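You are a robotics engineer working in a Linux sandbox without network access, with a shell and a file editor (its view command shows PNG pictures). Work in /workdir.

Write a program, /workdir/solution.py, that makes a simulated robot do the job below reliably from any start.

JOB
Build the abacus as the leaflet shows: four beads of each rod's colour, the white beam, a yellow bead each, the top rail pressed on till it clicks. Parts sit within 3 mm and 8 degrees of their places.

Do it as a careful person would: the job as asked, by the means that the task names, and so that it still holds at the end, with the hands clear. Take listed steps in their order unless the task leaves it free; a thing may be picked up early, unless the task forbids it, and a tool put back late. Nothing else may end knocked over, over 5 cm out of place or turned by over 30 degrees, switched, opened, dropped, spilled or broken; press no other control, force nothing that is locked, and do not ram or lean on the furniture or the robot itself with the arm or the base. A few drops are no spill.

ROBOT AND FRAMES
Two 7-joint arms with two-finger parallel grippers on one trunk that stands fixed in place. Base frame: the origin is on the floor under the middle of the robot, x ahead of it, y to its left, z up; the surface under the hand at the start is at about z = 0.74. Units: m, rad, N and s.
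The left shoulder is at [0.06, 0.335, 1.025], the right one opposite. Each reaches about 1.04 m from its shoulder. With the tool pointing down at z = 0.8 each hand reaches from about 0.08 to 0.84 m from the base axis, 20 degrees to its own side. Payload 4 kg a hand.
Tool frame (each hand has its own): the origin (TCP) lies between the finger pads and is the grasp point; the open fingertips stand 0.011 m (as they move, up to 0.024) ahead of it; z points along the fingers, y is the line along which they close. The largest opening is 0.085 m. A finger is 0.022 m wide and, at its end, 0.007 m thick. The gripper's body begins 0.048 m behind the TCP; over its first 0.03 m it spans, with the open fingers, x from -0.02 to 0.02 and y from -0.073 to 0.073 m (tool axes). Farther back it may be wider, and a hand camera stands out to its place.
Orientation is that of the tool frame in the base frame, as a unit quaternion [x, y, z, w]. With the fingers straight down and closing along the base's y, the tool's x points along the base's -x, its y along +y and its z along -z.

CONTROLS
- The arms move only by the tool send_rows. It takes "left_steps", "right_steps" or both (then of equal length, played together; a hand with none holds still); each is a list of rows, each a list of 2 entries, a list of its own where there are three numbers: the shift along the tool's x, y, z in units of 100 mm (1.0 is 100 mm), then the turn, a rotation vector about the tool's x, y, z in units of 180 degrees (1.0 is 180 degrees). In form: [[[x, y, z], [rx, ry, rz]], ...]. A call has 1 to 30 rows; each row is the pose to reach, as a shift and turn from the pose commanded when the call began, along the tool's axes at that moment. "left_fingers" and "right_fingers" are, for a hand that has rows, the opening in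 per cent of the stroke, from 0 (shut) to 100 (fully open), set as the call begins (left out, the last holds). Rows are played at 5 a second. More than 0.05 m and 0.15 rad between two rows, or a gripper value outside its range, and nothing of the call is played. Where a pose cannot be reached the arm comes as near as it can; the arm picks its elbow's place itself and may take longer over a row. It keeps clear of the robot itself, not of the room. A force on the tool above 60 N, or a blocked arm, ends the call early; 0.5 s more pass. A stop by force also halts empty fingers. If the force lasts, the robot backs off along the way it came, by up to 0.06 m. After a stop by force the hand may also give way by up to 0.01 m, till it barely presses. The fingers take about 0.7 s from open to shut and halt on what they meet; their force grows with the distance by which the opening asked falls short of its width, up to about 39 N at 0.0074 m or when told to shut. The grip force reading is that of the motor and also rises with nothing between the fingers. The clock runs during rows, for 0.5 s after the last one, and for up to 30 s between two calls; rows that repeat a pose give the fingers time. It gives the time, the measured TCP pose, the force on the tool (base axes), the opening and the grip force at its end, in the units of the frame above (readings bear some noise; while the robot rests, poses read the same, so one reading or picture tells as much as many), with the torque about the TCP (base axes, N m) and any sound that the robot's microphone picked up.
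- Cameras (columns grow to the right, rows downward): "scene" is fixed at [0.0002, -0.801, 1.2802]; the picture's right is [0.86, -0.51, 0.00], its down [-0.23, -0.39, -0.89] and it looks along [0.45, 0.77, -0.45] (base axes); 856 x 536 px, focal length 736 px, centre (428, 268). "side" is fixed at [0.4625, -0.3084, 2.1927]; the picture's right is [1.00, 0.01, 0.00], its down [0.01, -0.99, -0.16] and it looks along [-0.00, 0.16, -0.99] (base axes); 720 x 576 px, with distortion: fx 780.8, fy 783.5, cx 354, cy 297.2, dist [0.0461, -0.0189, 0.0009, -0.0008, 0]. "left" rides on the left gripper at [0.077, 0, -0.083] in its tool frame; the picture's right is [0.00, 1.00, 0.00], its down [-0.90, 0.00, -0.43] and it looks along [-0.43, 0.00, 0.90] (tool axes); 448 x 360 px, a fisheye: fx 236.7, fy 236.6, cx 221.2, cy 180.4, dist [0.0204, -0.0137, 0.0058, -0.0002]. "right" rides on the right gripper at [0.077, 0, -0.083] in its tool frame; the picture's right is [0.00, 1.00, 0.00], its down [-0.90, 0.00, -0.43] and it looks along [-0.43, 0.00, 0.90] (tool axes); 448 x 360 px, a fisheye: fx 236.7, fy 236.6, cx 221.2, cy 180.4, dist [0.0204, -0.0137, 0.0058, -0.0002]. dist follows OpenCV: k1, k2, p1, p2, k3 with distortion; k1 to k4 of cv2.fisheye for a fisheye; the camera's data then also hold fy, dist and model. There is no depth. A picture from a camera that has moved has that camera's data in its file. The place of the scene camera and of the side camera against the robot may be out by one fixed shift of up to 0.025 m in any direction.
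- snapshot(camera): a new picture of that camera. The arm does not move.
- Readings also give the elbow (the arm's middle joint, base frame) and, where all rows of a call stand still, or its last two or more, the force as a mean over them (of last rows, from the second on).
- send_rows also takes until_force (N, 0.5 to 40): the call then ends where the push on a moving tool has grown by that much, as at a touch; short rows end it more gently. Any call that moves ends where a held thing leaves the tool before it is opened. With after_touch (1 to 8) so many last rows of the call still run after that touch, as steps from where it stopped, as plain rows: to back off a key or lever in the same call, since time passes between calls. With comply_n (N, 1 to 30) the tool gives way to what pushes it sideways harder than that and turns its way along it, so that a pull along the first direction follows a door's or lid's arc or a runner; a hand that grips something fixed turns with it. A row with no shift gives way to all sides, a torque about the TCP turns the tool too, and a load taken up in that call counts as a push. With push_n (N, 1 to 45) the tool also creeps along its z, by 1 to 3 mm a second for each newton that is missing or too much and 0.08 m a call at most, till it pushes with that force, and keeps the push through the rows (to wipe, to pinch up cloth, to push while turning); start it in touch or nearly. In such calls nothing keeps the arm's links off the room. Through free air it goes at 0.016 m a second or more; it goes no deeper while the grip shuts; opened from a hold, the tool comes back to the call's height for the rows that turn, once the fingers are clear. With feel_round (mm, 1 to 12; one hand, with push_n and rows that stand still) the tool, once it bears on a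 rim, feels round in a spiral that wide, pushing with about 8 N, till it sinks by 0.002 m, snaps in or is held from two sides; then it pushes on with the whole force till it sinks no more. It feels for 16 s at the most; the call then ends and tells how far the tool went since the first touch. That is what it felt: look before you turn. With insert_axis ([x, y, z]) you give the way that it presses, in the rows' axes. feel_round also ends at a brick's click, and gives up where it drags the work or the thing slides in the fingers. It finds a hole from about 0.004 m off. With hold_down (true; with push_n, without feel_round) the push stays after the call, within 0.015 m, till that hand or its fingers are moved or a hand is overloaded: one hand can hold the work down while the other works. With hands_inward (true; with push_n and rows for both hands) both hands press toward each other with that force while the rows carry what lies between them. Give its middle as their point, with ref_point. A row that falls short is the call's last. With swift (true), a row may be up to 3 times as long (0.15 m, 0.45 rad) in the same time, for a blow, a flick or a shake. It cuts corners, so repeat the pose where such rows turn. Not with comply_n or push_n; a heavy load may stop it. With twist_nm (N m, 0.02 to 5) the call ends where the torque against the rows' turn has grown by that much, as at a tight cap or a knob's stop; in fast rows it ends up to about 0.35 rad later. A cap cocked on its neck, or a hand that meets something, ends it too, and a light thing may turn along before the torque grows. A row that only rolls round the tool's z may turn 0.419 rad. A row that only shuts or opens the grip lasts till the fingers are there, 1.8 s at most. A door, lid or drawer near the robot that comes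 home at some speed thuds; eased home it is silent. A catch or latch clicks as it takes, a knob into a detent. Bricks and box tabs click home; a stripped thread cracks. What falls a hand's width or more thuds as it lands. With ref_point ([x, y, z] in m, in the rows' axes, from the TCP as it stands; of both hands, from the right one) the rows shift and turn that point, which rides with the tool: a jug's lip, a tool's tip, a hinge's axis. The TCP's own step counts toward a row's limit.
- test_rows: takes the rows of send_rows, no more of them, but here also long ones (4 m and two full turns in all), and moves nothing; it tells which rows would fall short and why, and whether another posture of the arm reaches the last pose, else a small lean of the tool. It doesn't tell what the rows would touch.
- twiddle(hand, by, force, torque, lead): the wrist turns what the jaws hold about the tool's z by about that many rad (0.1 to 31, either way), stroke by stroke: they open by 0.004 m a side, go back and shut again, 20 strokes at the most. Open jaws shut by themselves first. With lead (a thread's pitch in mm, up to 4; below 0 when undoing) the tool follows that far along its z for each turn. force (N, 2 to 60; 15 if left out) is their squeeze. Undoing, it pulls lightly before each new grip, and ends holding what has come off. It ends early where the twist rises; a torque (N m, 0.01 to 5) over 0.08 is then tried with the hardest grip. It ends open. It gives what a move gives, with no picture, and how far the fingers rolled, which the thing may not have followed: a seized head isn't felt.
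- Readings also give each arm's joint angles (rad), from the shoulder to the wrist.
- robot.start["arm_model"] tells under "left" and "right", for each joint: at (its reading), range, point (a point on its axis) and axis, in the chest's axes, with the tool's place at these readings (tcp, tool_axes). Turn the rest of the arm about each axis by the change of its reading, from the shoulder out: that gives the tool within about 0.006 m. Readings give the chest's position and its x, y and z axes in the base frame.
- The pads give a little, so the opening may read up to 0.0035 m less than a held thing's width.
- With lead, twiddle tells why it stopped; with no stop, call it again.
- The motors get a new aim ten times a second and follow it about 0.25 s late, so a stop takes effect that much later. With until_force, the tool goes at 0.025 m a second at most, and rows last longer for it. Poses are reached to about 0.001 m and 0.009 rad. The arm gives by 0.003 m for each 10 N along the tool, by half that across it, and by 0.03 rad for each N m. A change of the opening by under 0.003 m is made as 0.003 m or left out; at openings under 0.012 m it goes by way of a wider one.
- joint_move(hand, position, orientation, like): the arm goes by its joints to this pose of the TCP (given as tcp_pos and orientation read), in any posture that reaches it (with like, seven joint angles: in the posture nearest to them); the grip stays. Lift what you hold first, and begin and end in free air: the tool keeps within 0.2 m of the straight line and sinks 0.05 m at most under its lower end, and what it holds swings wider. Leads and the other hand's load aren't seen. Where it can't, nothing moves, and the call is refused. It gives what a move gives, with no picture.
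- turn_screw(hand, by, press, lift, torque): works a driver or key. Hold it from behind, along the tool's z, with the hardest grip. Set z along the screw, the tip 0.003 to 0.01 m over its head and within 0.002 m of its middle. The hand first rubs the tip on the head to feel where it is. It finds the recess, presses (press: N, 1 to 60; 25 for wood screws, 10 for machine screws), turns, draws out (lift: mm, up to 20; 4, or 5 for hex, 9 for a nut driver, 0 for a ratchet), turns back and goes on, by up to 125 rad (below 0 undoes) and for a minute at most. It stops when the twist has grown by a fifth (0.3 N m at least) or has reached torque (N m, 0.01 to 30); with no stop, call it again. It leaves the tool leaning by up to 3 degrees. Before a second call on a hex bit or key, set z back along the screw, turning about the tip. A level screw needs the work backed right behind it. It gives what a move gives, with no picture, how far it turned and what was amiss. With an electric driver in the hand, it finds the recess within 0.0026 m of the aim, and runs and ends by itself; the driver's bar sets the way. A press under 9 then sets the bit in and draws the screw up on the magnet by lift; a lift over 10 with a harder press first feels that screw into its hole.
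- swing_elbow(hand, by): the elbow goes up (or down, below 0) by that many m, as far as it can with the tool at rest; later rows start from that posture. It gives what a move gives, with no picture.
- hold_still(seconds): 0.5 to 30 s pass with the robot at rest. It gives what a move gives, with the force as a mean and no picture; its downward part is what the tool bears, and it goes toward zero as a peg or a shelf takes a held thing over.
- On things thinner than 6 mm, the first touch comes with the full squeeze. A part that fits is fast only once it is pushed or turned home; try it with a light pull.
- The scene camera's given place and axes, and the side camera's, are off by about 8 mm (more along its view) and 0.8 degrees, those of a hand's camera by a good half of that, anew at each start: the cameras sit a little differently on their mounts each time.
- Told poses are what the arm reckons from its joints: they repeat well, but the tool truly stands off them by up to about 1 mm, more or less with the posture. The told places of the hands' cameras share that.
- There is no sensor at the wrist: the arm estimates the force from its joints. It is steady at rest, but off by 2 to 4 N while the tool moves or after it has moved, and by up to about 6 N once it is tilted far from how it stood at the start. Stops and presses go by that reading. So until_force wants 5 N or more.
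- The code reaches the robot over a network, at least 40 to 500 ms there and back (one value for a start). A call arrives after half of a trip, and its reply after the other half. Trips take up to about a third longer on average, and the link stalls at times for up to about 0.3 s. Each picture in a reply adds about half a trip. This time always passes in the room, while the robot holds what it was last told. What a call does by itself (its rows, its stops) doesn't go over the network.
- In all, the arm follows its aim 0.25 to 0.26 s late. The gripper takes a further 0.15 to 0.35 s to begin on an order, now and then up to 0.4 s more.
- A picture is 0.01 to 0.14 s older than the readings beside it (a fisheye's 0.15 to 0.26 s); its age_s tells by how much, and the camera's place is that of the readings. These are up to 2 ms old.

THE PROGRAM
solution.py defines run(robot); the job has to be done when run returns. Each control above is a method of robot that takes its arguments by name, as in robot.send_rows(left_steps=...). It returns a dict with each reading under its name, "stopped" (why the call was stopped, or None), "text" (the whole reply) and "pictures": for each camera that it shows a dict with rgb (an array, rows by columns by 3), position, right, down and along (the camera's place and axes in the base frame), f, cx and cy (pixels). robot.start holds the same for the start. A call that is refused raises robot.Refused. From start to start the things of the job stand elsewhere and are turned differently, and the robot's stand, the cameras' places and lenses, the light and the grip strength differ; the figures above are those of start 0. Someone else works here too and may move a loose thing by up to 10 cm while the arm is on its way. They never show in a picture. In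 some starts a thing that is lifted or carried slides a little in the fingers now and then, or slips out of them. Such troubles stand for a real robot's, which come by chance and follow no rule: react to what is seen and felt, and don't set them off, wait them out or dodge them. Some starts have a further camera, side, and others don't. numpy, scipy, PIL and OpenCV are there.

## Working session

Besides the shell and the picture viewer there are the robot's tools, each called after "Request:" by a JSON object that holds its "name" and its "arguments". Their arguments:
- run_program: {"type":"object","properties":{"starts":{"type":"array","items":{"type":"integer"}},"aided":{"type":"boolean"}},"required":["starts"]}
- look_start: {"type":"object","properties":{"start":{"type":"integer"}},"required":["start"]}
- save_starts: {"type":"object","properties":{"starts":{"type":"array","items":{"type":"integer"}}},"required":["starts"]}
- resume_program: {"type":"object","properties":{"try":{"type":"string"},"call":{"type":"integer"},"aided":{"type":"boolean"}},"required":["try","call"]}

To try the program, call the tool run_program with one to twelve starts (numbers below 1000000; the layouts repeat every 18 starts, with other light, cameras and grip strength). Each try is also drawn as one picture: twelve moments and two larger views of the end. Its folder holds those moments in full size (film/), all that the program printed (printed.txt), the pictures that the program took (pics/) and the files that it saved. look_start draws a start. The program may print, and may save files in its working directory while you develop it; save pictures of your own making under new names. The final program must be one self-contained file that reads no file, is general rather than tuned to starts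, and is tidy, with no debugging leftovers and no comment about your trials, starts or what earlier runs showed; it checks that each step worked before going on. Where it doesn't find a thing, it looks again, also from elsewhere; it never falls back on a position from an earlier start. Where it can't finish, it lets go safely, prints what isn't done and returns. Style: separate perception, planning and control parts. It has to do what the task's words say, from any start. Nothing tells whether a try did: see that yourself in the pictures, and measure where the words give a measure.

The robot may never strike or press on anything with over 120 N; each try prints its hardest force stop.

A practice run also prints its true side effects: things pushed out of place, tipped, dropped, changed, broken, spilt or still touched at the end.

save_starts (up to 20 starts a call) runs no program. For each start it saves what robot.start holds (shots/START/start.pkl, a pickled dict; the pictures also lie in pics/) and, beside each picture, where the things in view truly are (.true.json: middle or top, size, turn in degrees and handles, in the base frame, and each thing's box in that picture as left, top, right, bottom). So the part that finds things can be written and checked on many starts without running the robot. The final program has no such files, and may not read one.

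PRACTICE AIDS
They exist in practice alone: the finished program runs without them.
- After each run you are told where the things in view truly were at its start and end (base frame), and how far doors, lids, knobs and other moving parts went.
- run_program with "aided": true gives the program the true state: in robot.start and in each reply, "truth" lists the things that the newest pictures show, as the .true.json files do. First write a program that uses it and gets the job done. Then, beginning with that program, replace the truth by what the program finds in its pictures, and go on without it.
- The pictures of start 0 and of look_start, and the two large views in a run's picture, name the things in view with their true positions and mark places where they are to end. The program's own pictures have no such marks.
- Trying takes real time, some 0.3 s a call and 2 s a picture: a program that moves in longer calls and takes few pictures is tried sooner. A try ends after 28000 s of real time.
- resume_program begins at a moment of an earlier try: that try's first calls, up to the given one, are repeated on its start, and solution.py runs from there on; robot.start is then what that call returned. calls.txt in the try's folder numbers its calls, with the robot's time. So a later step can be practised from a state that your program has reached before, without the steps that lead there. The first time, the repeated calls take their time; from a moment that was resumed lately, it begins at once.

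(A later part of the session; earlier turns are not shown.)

```bash
cd /workdir && ls runs | tail -8 && wc -l src/*.py && cat src/80_control.py
```

```text
008_start3
009_start17
010_start17
010_start3
011_start0
011_start1
011_start2
011_start4
  231 src/10_geometry.py
   90 src/20_models.py
  244 src/30_fit.py
  236 src/40_search.py
  158 src/50_scene.py
  115 src/60_arm.py
  240 src/70_plan.py
  421 src/80_control.py
 1735 total


# ============================================================================
# Control
# ============================================================================

class Mishap(Exception):
    """Something did not go as planned."""


class Slip(Mishap):
    """The part has left the fingers."""


class Missing(Mishap):
    """A thing is not to be found, or cannot be got at."""


class Hand:
    """One arm with its gripper and its camera. The hold is the pose of the held part in the tool frame."""

    def __init__(self, robot, name):
        self.robot, self.name = robot, name
        self.arm, self.mount = Arm(robot.start, name), Mount()
        self.held, self.hold, self.hold_is_sure = None, None, False
        self.clicks = 0
        self._read(robot.start)

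    def _read(self, reply):
        self.aim = self.pose = frame(reply[f"{self.name}_tcp_pos"],
                                     Rotation.from_quat(reply[f"{self.name}_orientation"]).as_matrix())
        self.angles = np.array(reply[f"{self.name}_joint angles"])
        self.opening = max(0.0, reply[f"{self.name}_width"])
        self.clicks += any(sound in str(reply.get("heard")) for sound in ("snap", "click"))

    def _call(self, control, **arguments):
        try:
            reply = control(**arguments)
        except self.robot.Refused as refusal:
            raise Mishap(f"the {self.name} arm refuses a move ({refusal})") from refusal
        self._read(reply)
        if self.held and self.opening < KINDS[self.held].height / 2:
            self.held = None
            raise Slip(f"it slipped out of the {self.name} hand")
        return reply

    def solids(self):
        load = [solid.moved(self.hold) for solid in KINDS[self.held].solids if not solid.mark] if self.held else []
        return hand_solids(self.opening) + load

    def look(self):
        picture = self.robot.snapshot(camera=self.name)["pictures"][self.name]
        return View(picture, self.mount, self.pose, self.opening)

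    def play(self, path, fingers=None, **limits):
        """Moves through the poses; tells whether the last was reached. The limits are those of send_rows."""
        path = list(path) + [path[-1]]
        if fingers is not None:
            limits[f"{self.name}_fingers"] = float(np.clip(100 * fingers / STROKE, 0, 100))
        while path:
            poses = list(itertools.takewhile(lambda pose: offset(self.aim, pose)[1] < 2.8, path[:30]))
            path = path[len(poses):]
            rows = [[(10 * local[:3, 3]).tolist(), (rotvec(local[:3, :3]) / np.pi).tolist()]
                    for local in inverse(self.aim) @ np.array(poses)]
            stopped = self._call(self.robot.send_rows, **{f"{self.name}_steps": rows}, **limits)["stopped"]
            if stopped and "as much as was asked" not in stopped:
                raise Mishap(stopped)
            distance, angle = offset(self.pose, poses[-1])
            if stopped or distance > 3.5 * MM or angle > 2 * DEG:
                return False
            halfway = turn(rotvec(self.pose[:3, :3] @ poses[-1][:3, :3].T) / 2) @ poses[-1][:3, :3]
            self.aim = frame((self.pose[:3, 3] + poses[-1][:3, 3]) / 2, halfway)
        return True

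    def move(self, goal, step=ROW_LENGTH, **options):
        return self.play(glide(self.aim, goal, step=step), **options)

    def set_fingers(self, opening):
        self.play([self.aim], opening)

    def let_go(self):
        self.held = None
        self.set_fingers(self.opening + Planner.RELEASE_SLACK)

    def lift_elbow(self):
        self._call(self.robot.swing_elbow, hand=self.name, by=0.25)

    def unwind(self):
        """Brings the arm from any posture into an easy one, with the hand parked."""
        self.lift_elbow()
        parked = self.arm.parked
        self._call(self.robot.joint_move, hand=self.name, position=parked[:3, 3].tolist(), like=Arm.EASY_POSTURE,
                   orientation=Rotation.from_matrix(parked[:3, :3]).as_quat().tolist())


class Builder:
    """Does the steps of the leaflet, checks each and makes good what goes wrong."""

    TRIES = 10
    # Viewpoints of the left hand as x, y, z, yaw and pitch; the right hand's are their mirror images.
    SURVEY = ((0.42, 0.33, 1.0, 180, 0), (0.6, 0.33, 0.98, 180, 22), (0.58, 0.24, 0.98, 100, 0),
              (0.45, 0.08, 1.0, 140, 0), (0.58, 0.1, 0.98, 160, 25), (0.5, 0.22, 0.98, 255, 0))
    SECOND_SURVEY = ((0.33, 0.1, 0.97, 120, 0), (0.35, 0.38, 0.97, 100, 15), (0.6, 0.38, 0.97, 110, 15),
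                     (0.66, 0.4, 0.97, 185, 30), (0.66, 0.2, 0.97, 200, 30), (0.6, 0.0, 0.97, 130, 25),
                     (0.5, 0.05, 0.97, 230, 0))
    NUDGES = (0, 0), (0, 0), (1.3, 0), (-1.3, 0), (0, 1.3), (0, -1.3)

    def __init__(self, robot):
        self.robot = robot
        self.hands = [Hand(robot, "left"), Hand(robot, "right")]
        self.scene = Scene()
        self.planner = Planner(self.scene, self.hands)
        self.steps = leaflet_steps(ROD_COLOURS)
        self.hand, self.inspection, self.misses = self.hands[0], None, 0

    # Getting about

    def travel(self, hand, goal, fingers=None):
        for other in self.hands:
            if other is not hand:
                self.park(other)
        self.go(hand, goal, fingers)

    def go(self, hand, goal, fingers=None):
        for _ in range(3):
            path = self.planner.route(hand, goal)
            if path is None:
                hand.move(self.planner.raised(hand, hand.aim))
                hand.lift_elbow()
            elif hand.play(path, fingers):
                return
        raise Mishap(f"the {hand.name} hand finds no way to {goal[:3, 3].round(2)}")

    def park(self, hand):
        if max(offset(hand.pose, hand.arm.parked)) > 0.03:
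            self.go(hand, hand.arm.parked)
            if abs(hand.angles[2]) > 0.5:
                hand.unwind()

    # Looking

    def tour(self, hand, poses):
        views = []
        for pose in poses:
            try:
                self.travel(hand, self.planner.raised(hand, pose), None if hand.held else STROKE)
                views.append(hand.look())
            except Mishap as mishap:
                print(f"A viewpoint is left out: {mishap}.")
        return views

    def survey(self, viewpoints, hands=None):
        return [view for hand in hands or self.hands for view in self.tour(hand, [
            pointing_down((x, y * hand.arm.side, z), yaw * hand.arm.side * DEG, Y * pitch * DEG)
            for x, y, z, yaw, pitch in viewpoints])]

    def get_to_know(self):
        """Finds the base, calibrates the cameras on it and finds all else."""
        for hand in self.hands:
            hand.unwind()
        views = []
        for viewpoints in (self.SURVEY, self.SECOND_SURVEY):
            views += self.survey(viewpoints)
            self.scene.place_room(views)
            if self.scene.place_base(views):
                break
        else:
            raise Missing("the base is nowhere to be seen")
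        for hand in reversed(self.hands):
            bearing = hand.arm.bearing(pointing_down(self.scene.base.place, 0))
            views += self.tour(hand, [pointing_down(self.scene.base.place, bearing + yaw * hand.arm.side * DEG)
                                      for yaw in (270, 180, 90)])
        self.scene.calibrate(views)
        self.scene.place_room(views)
        self.scene.take_stock(views)

    def find_base_again(self, hand):
        """Looks for a base that is not where it was."""
        print("The base does not show where it was: looking for it.")
        place, views = self.scene.base.place * [1, 1, 0] + UP * (TRAVEL_Z + 0.06), []
        bearing = hand.arm.bearing(pointing_down(place, 0))
        for shift, yaw in ((-0.04 * X, 180), (0.08 * Y, 120), (-0.08 * Y, 240), (0.06 * X, 180)):
            views += self.tour(hand, [pointing_down(place + shift, bearing + yaw * hand.arm.side * DEG)])
            if len(views) > 1 and self.scene.place_base(views):
                return
        if not self.scene.place_base(views + self.survey(self.SURVEY, [hand])):
            raise Missing("the base is nowhere to be seen")

    def look(self, hand, screens=()):
        """Takes a picture, and measures in it how the part is held and where the base stands.

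        Gives the view, or None if the hand had to go and look for the base, and the held part as a list.
        """
        view, held = hand.look(), []
        if hand.held:
            solids = [solid for solid in KINDS[hand.held].solids if solid.paint != "hole" or not is_bead(hand.held)]
            held = [Body(hand.held, solids, hand.pose @ hand.hold)]
            hand.hold_is_sure = find_in_hand(held[0], view, self.scene.standing) > 0.5
            if hand.hold_is_sure:
                hand.hold = squared_hold(hand.held, inverse(hand.pose) @ held[0].pose)
        if self.scene.check_base(view, held + list(screens)) is False:
            self.find_base_again(hand)
            return None, held
        return view, held

    def look_round(self, hand, place):
        """Brings the parts round a place up to date."""
        yaw = yaw_and_lean(hand.pose)[0]
        for view in self.tour(hand, [pointing_down((*place[:2], TRAVEL_Z + 0.05), yaw)]):
            self.scene.review([view], place, 0.12)

    def choose_grip(self, step, favourite=None):
        """The best grip on any part that the step can use; looks for such parts anew where there is none."""
        if favourite and favourite.body in self.scene.loose:
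            grip = self.planner.grip(favourite.hand, favourite.body, step)
            if grip:
                return grip
        for viewpoints in ((), self.SURVEY, self.SURVEY + self.SECOND_SURVEY):
            if viewpoints:
                print(f"{step.title}: none that a hand can grip is known, looking again.")
                views = self.survey(viewpoints)
                self.scene.place_base(views)
                self.scene.take_stock(views)
            grips = [self.planner.grip(hand, body, step) for body in self.scene.parts(step.name) for hand in self.hands]
            if any(grips):
                return min(filter(None, grips), key=lambda grip: grip.cost)
        raise Missing("none is found that a hand can grip")

    # Handling

    def home_in(self, step):
        """Brings a hand before a part, looking at it from high up and from close by; gives the grip."""
        grip, views = None, []
        for _ in range(10):
            grip = self.choose_grip(step, grip)
            hand = grip.hand
            before = hand.arm.drawn_in(backed(grip.tool, APPROACH))
            distance, angle = offset(hand.pose, before)
            if views and distance < 0.01 and angle < 10 * DEG:
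                return grip
            if not views or flat_distance(hand.pose[:3, 3], before[:3, 3]) > 0.09:
                before, views = self.planner.raised(hand, before), []
            self.travel(hand, before, grip.opening)
            view, _ = self.look(hand)
            views = views[-1:] + [view] if view else []
            if views:
                self.scene.review(views, grip.body.place, 0.1)
        raise Mishap("it does not stay put")

    def grasp(self, grip):
        """Brings the fingers round the part and shuts them."""
        hand, body = grip.hand, grip.body
        near = backed(grip.tool, APPROACH / 2)
        hand.play(glide(hand.aim, near) + glide(near, grip.tool, step=5 * MM), grip.opening, until_force=9)
        if offset(hand.pose, grip.tool)[0] > 2.5 * MM:
            raise Mishap("the fingers met something on their way to it")
        if not self.scene.still_there(body, hand.look()):
            raise Mishap("it does not show between the fingers")
        hand.set_fingers(0.0)
        excess = hand.opening - KINDS[body.name].width
        if not -4 * MM < excess < 7 * MM:
            hand.set_fingers(grip.opening)
            raise Mishap("the fingers did not close on it as they should")
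        hold = squared_hold(body.name, inverse(hand.pose) @ body.pose)
        hand.held, hand.hold = body.name, hold if is_bead(body.name) or excess > 1.2 * MM else flat_hold(hold)
        hand.hold[1, 3] = 0.0

    def pick(self, step):
        """Picks up a part for the step; gives the hand that holds it."""
        for hand in self.hands:
            if abs(hand.angles[2]) > 0.9:
                self.park(hand)
        grip = self.home_in(step)
        hand, before = grip.hand, grip.hand.aim
        try:
            self.grasp(grip)
        except Mishap:
            self.planner.failed_grips.append(grip.tool)
            hand.move(before)
            self.look_round(hand, grip.body.place)
            raise
        self.scene.loose.remove(grip.body)
        hand.move(hand.arm.drawn_in(shifted(hand.aim, UP * APPROACH)), step=0.015)
        return hand

    def put_down(self, hand, step):
        """Lays the held part on a free spot of the table."""
        for seen in (False, False, False, True):
            tool = self.planner.resting(hand, step)
            if tool is None:
                raise Mishap("there is no free spot to lay it on")
            above = shifted(tool, UP * APPROACH)
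            if seen or flat_distance(hand.pose[:3, 3], tool[:3, 3]) < 0.03:
                break
            self.travel(hand, self.planner.raised(hand, above))
            view, held = self.look(hand)
            if view:
                self.scene.review([view], tool[:3, 3], 0.12, held)
        self.travel(hand, shifted(tool, UP * 0.025))
        hand.move(tool, step=2 * MM, until_force=6)
        body = upside_up(part(step.name, hand.pose @ hand.hold))
        hand.let_go()
        hand.move(above)
        body.pose = lying_pose(body, self.scene.boards)
        self.scene.loose.append(body)

    def line_up(self, hand, step):
        """Carries the part to the rods and measures both there; gives the plan for the rest, or None."""
        measured = False
        for _ in range(6):
            plan = self.planner.threading(hand, hand.hold, step)
            if plan is None:
                return None
            goal = self.planner.lookout(hand, step, plan.tool)
            distance, angle = offset(hand.pose, goal)
            if measured and distance < 0.012 and angle < 6 * DEG:
                return plan if hand.hold_is_sure else None
            self.travel(hand, goal)
            measured = self.look(hand)[0] is not None
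        raise Mishap("it does not stay lined up")

    def thread(self, hand, step, plan):
        """Lowers the held part over the rods as far as the hand can go, and lets go of it."""
        tool = shifted(plan.tool, self.scene.base.pose[:3, :2] @ self.NUDGES[self.misses % len(self.NUDGES)] * MM)
        tips = ROD_TOP + KINDS[step.name].height / 2 - step.seat[2, 3]
        entry, inside, end = (shifted(tool, UP * max(lift, plan.lift)) for lift in (tips + 6 * MM, tips - 8 * MM, 0))
        over = self.planner.raised(hand, tool)
        if offset(hand.pose, over)[0] > 0.02:
            self.travel(hand, over)
        path = glide(hand.aim, entry) + [entry] + glide(entry, inside, step=2 * MM) + glide(inside, end, step=5 * MM)
        if not hand.play(path, until_force=7):
            if hand.pose[2, 3] > tool[2, 3] + tips - 4 * MM:
                self.misses += 1
                hand.move(over)
                raise Mishap("it met the tip of a rod")
            hand.move(shifted(hand.aim, UP * (end[2, 3] - hand.aim[2, 3])), step=2 * MM, until_force=10)
        hand.let_go()
        hand.move(self.planner.raised(hand, hand.aim))

    def press_home(self, hand):
        """Presses on the rail's middle with shut fingers, harder each time, till it has clicked."""
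        tool = self.planner.pressing(hand, apply(self.scene.base.pose, UP * RAIL_TOP))
        if tool is None:
            raise Mishap("it is out of reach")
        self.travel(hand, hand.arm.drawn_in(shifted(tool, UP * 0.03)), 0.0)
        touched = not hand.move(shifted(tool, -UP * 0.006), step=2 * MM, until_force=6)
        if touched and hand.pose[2, 3] < tool[2, 3] + 6 * MM:
            for force in (15, 30, 45):
                hand.play([hand.aim] * 8, push_n=force, insert_axis=(-hand.pose[2, :3]).tolist())
                if hand.clicks:
                    break
        hand.move(shifted(hand.aim, UP * 0.05))

    def is_seated(self, hand, step):
        """Looks at the step's seat, from a second side too if the first does not show the part in it."""
        for pose in self.planner.inspections(hand, step.seat):
            self.travel(hand, pose)
            self.inspection, _ = self.look(hand, [self.scene.seated(step)])
            if self.inspection and self.scene.shows_seated(step, self.inspection):
                return True
        return False

    def deliver(self, step):
        """Takes a part to the step's rods, by way of a better grip if need be; gives the hand if it got there."""
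        hand = self.hand = next((hand for hand in self.hands if hand.held), None) or self.pick(step)
        plan = self.line_up(hand, step)
        if plan is None:
            self.put_down(hand, step)
            return False
        hand.clicks = 0
        self.thread(hand, step, plan)
        return True

    def do_step(self, step):
        """Brings one part to its seat; tells whether it is there."""
        self.misses, delivered = 0, False
        for _ in range(self.TRIES):
            try:
                delivered = delivered or self.deliver(step)
                if delivered:
                    if step.name == "rail":
                        self.press_home(self.hand)
                    delivered = self.is_seated(self.hand, step)
                    if not delivered:
                        raise Mishap("it does not show in its seat")
                    if step.name == "rail" and not self.hand.clicks:
                        raise Mishap("it has not clicked")
                    return True
            except Missing:
                raise
            except Mishap as mishap:
                print(f"{step.title}: {mishap}.")
        return False

    def build(self):
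        """Does the steps in their order, as far as it can."""
        self.get_to_know()
        self.steps = leaflet_steps(self.scene.dots)
        while self.steps and self.do_step(self.steps[0]):
            self.scene.build_in(self.steps.pop(0))

    def clear_hands(self):
        """Lays down what is still held and parks the hands."""
        for hand in sorted(self.hands, key=lambda hand: not hand.held):
            try:
                if hand.held:
                    self.put_down(hand, self.steps[0])
                self.park(hand)
            except Mishap as mishap:
                print(f"The {hand.name} hand stays where it is: {mishap}.")


def run(robot):
    builder = Builder(robot)
    try:
        builder.build()
    except Mishap as mishap:
        print(f"Giving up: {mishap}.")
    builder.clear_hands()
    undone = [step.title for step in builder.steps]
    print("Not done: " + ", ".join(undone) + "." if undone else "The abacus is built.")
```

```bash
cd /workdir && cat src/70_plan.py && cat src/60_arm.py
```

```text
Grip = namedtuple("Grip", "cost hand body tool opening")
Threading = namedtuple("Threading", "cost tool lift")


def cheapest(bounds, assess, patience=40):
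    """The option of least cost. The bounds are lower limits of the costs; assess gives an option or None."""
    best = None
    for index in np.argsort(bounds)[:patience]:
        if not np.isfinite(bounds[index]) or (best and best[0] <= bounds[index] + 0.05):
            break
        option = assess(index)
        if option and (best is None or option[0] < best[0]):
            best = option
    return best


@functools.lru_cache(maxsize=None)
def grip_table(name):
    """Tool poses in a part's frame and their costs, by way of gripping and by depth.

    The fingers close across the part. The tool may pitch about their line, and for a bar also roll a little.
    """
    kind = KINDS[name]
    if is_bead(name):
        spins, pitches, rolls = range(0, 360, 15), (0, 12, -12, 24, -24, 36, -36, 50, -50, 70, -70, 90), (0,)
        shifts, least_depth = {0: 0.0, 5: 0.4, -5: 0.4}, 0.0
    else:
        spins, pitches, rolls = (0, 180), (0, 12, -12, 24, -24), (0, 6, -6, 12, -12, 18, -18, 24, -24)
        shifts, least_depth = {-10: 0.0, -30: 0.4, -50: 1.0, -70: 2.0}, 3 * MM - kind.height / 2
    depths = kind.height / 2 - np.arange(1, 10) * 1.5 * MM
    poses, costs = [], []
    for spin, pitch, roll, shift in itertools.product(spins, pitches, rolls, shifts):
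        tool = pointing_down((shift * MM, 0, 0), 0, rotvec(turn(Y * pitch * DEG) @ turn(X * roll * DEG)))
        poses.append([upright((0, 0, 0), spin * DEG) @ backed(tool, fingertip(kind.width) - depth) for depth in depths])
        cost = shifts[shift] + (pitch / 30) ** 2 + (roll / 10) ** 2 + (depths[0] - depths) / (7.5 * MM)
        spare = depths - least_depth - kind.width / 2 * abs(np.sin(roll * DEG))
        costs.append(np.where(spare > -1e-6, cost + 2 * ramp(spare, 3 * MM, 0), np.inf))
    return np.array(poses), np.array(costs)


def squared_hold(name, hold):
    """A part's pose in the tool frame, with the turns that make no difference to the part taken out."""
    if not is_bead(name):
        return hold
    z = hold[:3, 2] * (-1 if hold[2, 2] > 0 else 1)
    y = unit(Y - z[1] * z)
    return frame(hold[:3, 3], np.c_[np.cross(y, z), y, z])


def flat_hold(hold):
    """The hold of a bar once its sides lie flat against the pads."""
    y = Y * np.sign(hold[1, 1])
    x = unit(hold[:3, 0] * [1, 0, 1])
    return frame(hold[:3, 3], np.c_[x, y, np.cross(x, y)])


class Planner:
    """Chooses grips, places and paths. Only one hand is out at a time: the other is taken to be parked."""

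    ELBOW_ROOM = 0.07
    REGRIP_COST = 4.0
    MOST_FALL = 0.088
    RELEASE_SLACK = 10 * MM

    def __init__(self, scene, hands):
        self.scene, self.hands = scene, hands
        self.failed_grips = []

    def fixtures(self, hand):
        """What a hand must keep well away from."""
        parked = [Body("hand", hand_solids(STROKE), other.arm.parked) for other in self.hands if other is not hand]
        return self.scene.standing + [self.scene.wall] + parked

    def raised(self, hand, pose):
        """The pose, lifted till the hand and its load clear everything on the table."""
        return hand.arm.drawn_in(shifted(pose, UP * max(0, TRAVEL_Z - lowest(hand.solids(), pose))))

    def can_follow(self, hand, path):
        elbows = hand.arm.elbows(hand.angles, path)
        return elbows is not None and elbows[:, 1].max() < max(self.scene.wall.place[1] - self.ELBOW_ROOM,
                                                               elbows[0, 1] + 2 * MM)

    def route(self, hand, goal, then=()):
        """A free path for the hand to the goal, from where it can go on through the poses in then; or None."""
        over, onto = self.raised(hand, hand.aim), self.raised(hand, goal)
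        inward = shifted(onto, hand.arm.parked[:3, 3] * [1, 0.5, 1] - onto[:3, 3])
        ways = [[over, onto, goal], [over, inward, onto, goal]]
        if flat_distance(hand.aim[:3, 3], goal[:3, 3]) < 0.12:
            ways.insert(0, [goal])
        bodies = self.fixtures(hand) + self.scene.loose + self.scene.floors
        for stops in ways:
            path = hand.arm.path(hand.aim, stops, hand.angles[6])
            checked = [hand.aim] + [pose for a, b in zip([hand.aim] + path, path) for pose in glide(a, b, step=0.015)]
            gaps = clearance(hand.solids(), checked, bodies, 0.008)
            if gaps.min() > min(gaps[0], gaps[-1]) - 2 * MM and self.can_follow(hand, path + list(then)):
                return path
        return None

    def grip(self, hand, body, step):
        """The best grip of this hand on a lying part, or None."""
        best = self._grip(hand, body, step, 13 * MM, 0.0)
        if best is None or best.cost > 2.0:
            best = min(filter(None, (best, self._grip(hand, body, step, 7 * MM, 0.6))), default=None,
                       key=lambda grip: grip.cost)
        return best

    def _grip(self, hand, body, step, slack, extra):
        width = KINDS[body.name].width
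        solids, floors = hand_solids(width + slack), self.scene.floors
        table, costs = grip_table(body.name)
        tools = body.pose @ table
        costs = extra + costs + hand.arm.strain(tools)
        open_to = np.isfinite(costs)
        tips = solids[:2] + finger_solids(width)[:2]
        costs[open_to] += np.where(clearance(tips, tools[open_to], floors, 2 * MM) > 1.1 * MM, 0, np.inf)
        ways = np.flatnonzero(np.isfinite(costs).any(1))
        depths = costs[ways].argmin(1)
        tools, costs, table = tools[ways, depths], costs[ways, depths], table[ways, depths]
        if not len(ways):
            return None

        lifted = tools + np.outer(np.r_[UP, 0], [0, 0, 0, 5 * MM])
        room = np.minimum(clearance(solids, tools, [other for other in self.scene.loose if other is not body], 0.008),
                          clearance(solids, lifted, floors, 0.008))
        berth = clearance(solids, tools, self.fixtures(hand), 0.02)
        costs += np.where((room > MM) & (berth > 4 * MM), 3 * (1 - room / 0.008) ** 2 + 2 * (1 - berth / 0.02) ** 2, np.inf)
        costs += 0.15 * np.linalg.norm(tools[:, :3, 1] - hand.pose[:3, 1], axis=1)
        for failed in self.failed_grips:
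            alike = np.linalg.norm(tools[:, :3, 3] - failed[:3, 3], axis=1) < 0.02
            costs += 1.5 * alike * (tools[:, :3, 1] @ failed[:3, 1]) ** 8
        threadings = {}

        def assess(index):
            tool, hold = tools[index], squared_hold(body.name, inverse(table[index]))
            key = (hold[[0, 1, 2], [2, 2, 2]].round(2) + 0.0).tobytes(), round(hold[0, 3], 2)
            if key not in threadings:
                threadings[key] = self.threading(hand, hold, step)
            onward = min(threadings[key].cost, self.REGRIP_COST) if threadings[key] else self.REGRIP_COST
            before = backed(tool, APPROACH)
            approach = glide(before, tool, step=0.01)
            if (clearance(solids, approach, self.fixtures(hand) + self.scene.loose, 0.008).min() > 0.5 * MM
                    and self.route(hand, hand.arm.drawn_in(before), approach)):
                return Grip(costs[index] + onward - least_onward, hand, body, tool, width + slack)
            return None

        ideal = self.threading(hand, self.best_hold(body.name), step)
        least_onward = min(ideal.cost, self.REGRIP_COST) if ideal else self.REGRIP_COST
        best = cheapest(costs, assess)
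        return best and best._replace(cost=best.cost + least_onward)

    @staticmethod
    def best_hold(name):
        return inverse(grip_table(name)[0][0, 0])

    def threading(self, hand, hold, step):
        """How to bring a part that is held so to its seat: the tool's pose there, and how far above to let go."""
        kind, seat = KINDS[step.name], self.scene.base.pose @ step.seat
        if abs(hold[1, 2]) > np.sin((15 if is_bead(step.name) else 3) * DEG):
            return None
        top = TRAVEL_Z + kind.height / 2 - seat[2, 3]
        most = min(self.MOST_FALL, ROD_TOP - 0.02 + kind.height / 2 - step.seat[2, 3]) if is_bead(step.name) else 0.0
        spins = np.arange(0, 360, 15 if is_bead(step.name) else 180) * DEG
        tools = np.array([spun(seat, spin) @ inverse(hold) for spin in spins])
        bounds = (hand.arm.strain(np.array([shifted(tool, UP * (top - 0.01)) for tool in tools]))
                  + 0.5 * np.sin(spins) ** 2)
        lifts = np.linspace(top, 0, int(top / (3 * MM)) + 1)
        solids = hand_solids(kind.width + self.RELEASE_SLACK)

        def assess(index):
            gaps = clearance(solids, [shifted(tools[index], UP * lift) for lift in lifts], self.fixtures(hand), 4 * MM)
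            free = np.logical_and.accumulate(gaps > 3 * MM)
            if not free[0] or lifts[free][-1] > most:
                return None
            fall = lifts[free][-1]
            return Threading(bounds[index] + ramp(fall, most - 0.025, most + 1e-6) * is_bead(step.name), tools[index], fall)

        return cheapest(bounds, assess)

    def resting(self, hand, step):
        """The tool's pose that lays the held part on a free spot of the table, handy for a better grip; or None."""
        name, hold = step.name, hand.hold
        kind, best_hold = KINDS[name], self.best_hold(name)
        taker = min(self.hands, key=lambda other: (self.threading(other, best_hold, step) or [np.inf])[0])
        spins = np.arange(0, 360, 30) * DEG
        spots = itertools.product(np.arange(0.33, 0.66, 0.025), np.arange(-0.4, 0.41, 0.025))
        rests = np.array([upright((x, y, TABLE_Z + kind.height / 2), spin) for x, y in spots for spin in spins])
        level = upright((0, 0, 0)) @ inverse(hold)
        excess = max(0, angle_between(level[:3, 2], -UP) - 35 * DEG)
        tipped = frame(axes=turn(unit(np.cross(level[:3, 2], -UP)) * excess))
        solids = hand_solids(kind.width + self.RELEASE_SLACK) + finger_solids(kind.width)
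        floor = min(lowest(kind.solids, tipped), lowest(solids, tipped @ level) - MM)
        tools = rests @ shifted(tipped @ level, UP * (-kind.height / 2 - floor))

        length = (kind.width if is_bead(name) else BAR_LENGTH) / 2 / MM
        footprint = [box((-length, -kind.width / 2 / MM, -5), (length, kind.width / 2 / MM, 20))]
        costs = hand.arm.strain(tools) + np.minimum(taker.arm.strain(rests @ inverse(best_hold)),
                                                    taker.arm.strain(rests @ spun(np.eye(4), np.pi) @ inverse(best_hold)))
        costs += 2 * np.linalg.norm(tools[:, :2, 3] - hand.pose[:2, 3], axis=1)
        costs[rests[:, 0, 3] - np.abs(rests[:, 0, 0]) * length * MM < 0.3] = np.inf
        open_to = np.isfinite(costs)
        room = clearance(footprint, rests[open_to], self.scene.loose + self.scene.boards, 0.04)
        berth = clearance(footprint, rests[open_to], self.scene.standing, 0.11)
        costs[open_to] += np.where((room > 0.015) & (berth > 0.05), 2 * (1 - room / 0.04) + 3 * (1 - berth / 0.11), np.inf)

        def assess(index):
            tool = tools[index]
            above = shifted(tool, UP * APPROACH)
            if (clearance(solids, [tool], self.fixtures(hand) + self.scene.loose)[0] > 0.008
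                    and self.route(hand, above, glide(above, tool))):
                return costs[index], tool
            return None

        best = cheapest(costs, assess)

    def lookout(self, hand, step, tool):
        """From where the hand sees both the held part and the rods: above the seat, or with a bar beside it."""
        pose, across = self.raised(hand, tool), self.scene.base.pose[:3, 1]
        if is_bead(step.name):
            return pose
        return hand.arm.drawn_in(shifted(pose, -0.1 * across * np.sign(across @ hand.arm.wrist(pose))))

    def inspections(self, hand, seat):
        """Poses that look at a seat from either side of the row of rods, the handier one first."""
        sides = []
        for side in (1, -1):
            place = apply(self.scene.base.pose, (seat[0, 3], side * 0.1, 0))
            poses = [self.raised(hand, pointing_down(place, yaw_of(self.scene.base.pose) + spin)) for spin in (0, np.pi)]
            pose = min(poses, key=lambda pose: hand.arm.strain(pose) + offset(pose, hand.pose)[1] / np.pi)
            sides.append((np.linalg.norm(hand.arm.wrist(pose)) + flat_distance(pose[:3, 3], place), side, pose))
        return [pose for _, _, pose in sorted(sides)]

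    def pressing(self, hand, point):
        """The tool's pose, as upright as reach allows, with the shut fingertips at a point."""
        outward = unit((point - hand.arm.shoulder) * [1, 1, 0])
        yaw = np.arctan2(outward[1], outward[0]) + np.pi
        tools = [backed(pointing_down(point, yaw, Y * lean * DEG), fingertip(0.0)) for lean in range(0, 36, 5)]
        return next((tool for tool in tools if np.isfinite(hand.arm.strain(shifted(tool, UP * 0.02)))), None)


# ============================================================================
# Planning
# ============================================================================

ROW_LENGTH, ROW_TURN = 0.035, 0.13
TRAVEL_Z = TABLE_Z + RAIL_TOP + 0.015
APPROACH = 0.06


def pointing_down(place, yaw, lean=(0, 0, 0)):
    """A tool pose; the lean is a rotation vector in the tool's axes."""
    return frame(place, turn(UP * yaw) @ FINGERS_DOWN @ turn(lean))


def yaw_and_lean(pose):
    lean = turn_between(-pose[2, :3], UP)
    return yaw_of(pose[:3, :3] @ lean.T @ FINGERS_DOWN), rotvec(lean)


def backed(pose, distance):
    return shifted(pose, -distance * pose[:3, 2])


def glide(start, end, laps=0, step=ROW_LENGTH):
    """The poses from start to end, a row apart; laps adds whole turns about the upright."""
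    (yaw, lean), (end_yaw, end_lean) = yaw_and_lean(start), yaw_and_lean(end)
    shift, swing, sway = end[:3, 3] - start[:3, 3], wrap(end_yaw - yaw) + 2 * np.pi * laps, end_lean - lean
    rows = max(1, int(np.ceil(max(np.linalg.norm(shift) / step, (abs(swing) + np.linalg.norm(sway)) / ROW_TURN))))
    return [pointing_down(start[:3, 3] + shift * k, yaw + swing * k, lean + sway * k)
            for k in np.arange(1, rows + 1) / rows]


class Arm:
    """The kinematics of one arm."""

    MOST_STRETCH, LEAST_STRETCH = 0.98, 0.35
    ROLL_PER_YAW = 0.88
    EASY_POSTURE = [0.0, 0.2, 0.0, 1.7, 0.0, 1.2, 0.0]

    def __init__(self, start, name):
        model = start["arm_model"][name]
        chest = frame(start["chest position"], Rotation.from_matrix(np.transpose(start["chest axes"])).as_matrix())
        self.side = 1 if name == "left" else -1
        self.angles, self.limits = np.array(model["at"]), np.array(model["range"])
        self.points, self.axes = apply(chest, model["point"]), unit(model["axis"]) @ chest[:3, :3].T
        self.tool = chest @ frame(model["tcp"], Rotation.from_matrix(np.transpose(model["tool_axes"])).as_matrix())
        self.shoulder, elbow, wrist = self.points[[1, 3, 5]]
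        self.span = np.linalg.norm(elbow - self.shoulder) + np.linalg.norm(wrist - elbow)
        self.hand_length = np.linalg.norm(self.tool[:3, 3] - wrist)
        self.parked = pointing_down((0.42, 0.36 * self.side, 1.06), np.pi)

    def forward(self, angles):
        """The tool's pose, and a point and the axis of each joint."""
        carry, points, axes = np.eye(4), [], []
        for point, axis, change in zip(self.points, self.axes, angles - self.angles):
            points.append(apply(carry, point))
            axes.append(carry[:3, :3] @ axis)
            spin = turn(axis * change)
            carry = carry @ frame(point - spin @ point, spin)
        return carry @ self.tool, np.array(points), np.array(axes)

    def elbows(self, angles, path):
        """The elbow's places while the tool follows the path by least joint motion; None if it cannot."""
        elbows = []
        for goal in path:
            for _ in range(6):
                tool, points, axes = self.forward(angles)
                error = np.r_[goal[:3, 3] - tool[:3, 3], rotvec(goal[:3, :3] @ tool[:3, :3].T)]
                if np.abs(error).max() < 2 * MM:
                    break
                slopes = np.vstack([np.cross(axes, tool[:3, 3] - points).T, axes.T])
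                angles = angles + slopes.T @ np.linalg.solve(slopes @ slopes.T + 1e-6 * np.eye(6), error)
            else:
                return None
            if np.any((angles < self.limits[:, 0] + 0.05) | (angles > self.limits[:, 1] - 0.05)):
                return None
            elbows.append(points[3])
        return np.array(elbows)

    def wrist(self, poses):
        """The wrist's place as seen from the shoulder."""
        return poses[..., :3, 3] - self.hand_length * poses[..., :3, 2] - self.shoulder

    def bearing(self, poses):
        wrist = self.wrist(poses)
        return np.arctan2(wrist[..., 1], wrist[..., 0])

    def strain(self, poses):
        """How awkward tool poses are for this arm; infinite out of reach."""
        stretch = np.linalg.norm(self.wrist(poses), axis=-1) / self.span
        roll = wrap(np.arctan2(poses[..., 0, 1], -poses[..., 1, 1]) - self.bearing(poses))
        tilt = np.arccos(np.clip(-poses[..., 2, 2], -1, 1))
        cost = (2 * (roll / np.pi) ** 4 + ramp(stretch, 0.93, self.MOST_STRETCH) ** 2 + (tilt / (45 * DEG)) ** 2
                + 2 * ramp(-self.side * poses[..., 1, 3], 0.0, 0.3) ** 2)
        return np.where((stretch < self.MOST_STRETCH) & (stretch > self.LEAST_STRETCH) & (tilt < 50 * DEG), cost, np.inf)

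    def drawn_in(self, pose):
        """The pose, shifted level toward the shoulder as far as reach demands."""
        wrist = self.wrist(pose)
        excess = np.hypot(*wrist[:2]) - np.sqrt((self.MOST_STRETCH * self.span) ** 2 - wrist[2] ** 2) + 0.1 * MM
        return shifted(pose, -unit(wrist * [1, 1, 0]) * max(excess, 0))

    def path(self, start, stops, roll):
        """Glides through the stops, turning the way round that the last joint, now at roll, has room for."""
        path = []
        for stop in stops:
            swing = wrap(yaw_and_lean(stop)[0] - yaw_and_lean(start)[0]) - (self.bearing(stop) - self.bearing(start))
            rolls = {laps: roll - self.side * self.ROLL_PER_YAW * (swing + 2 * np.pi * laps) for laps in (0, -1, 1)}
            laps = 0 if abs(rolls[0]) < 2.9 else min(rolls, key=lambda laps: abs(rolls[laps]))
            if max(offset(start, stop)) > 0.1 * MM or not path:
                path += glide(start, stop, laps)
            start, roll = stop, rolls[laps]
        return path
```

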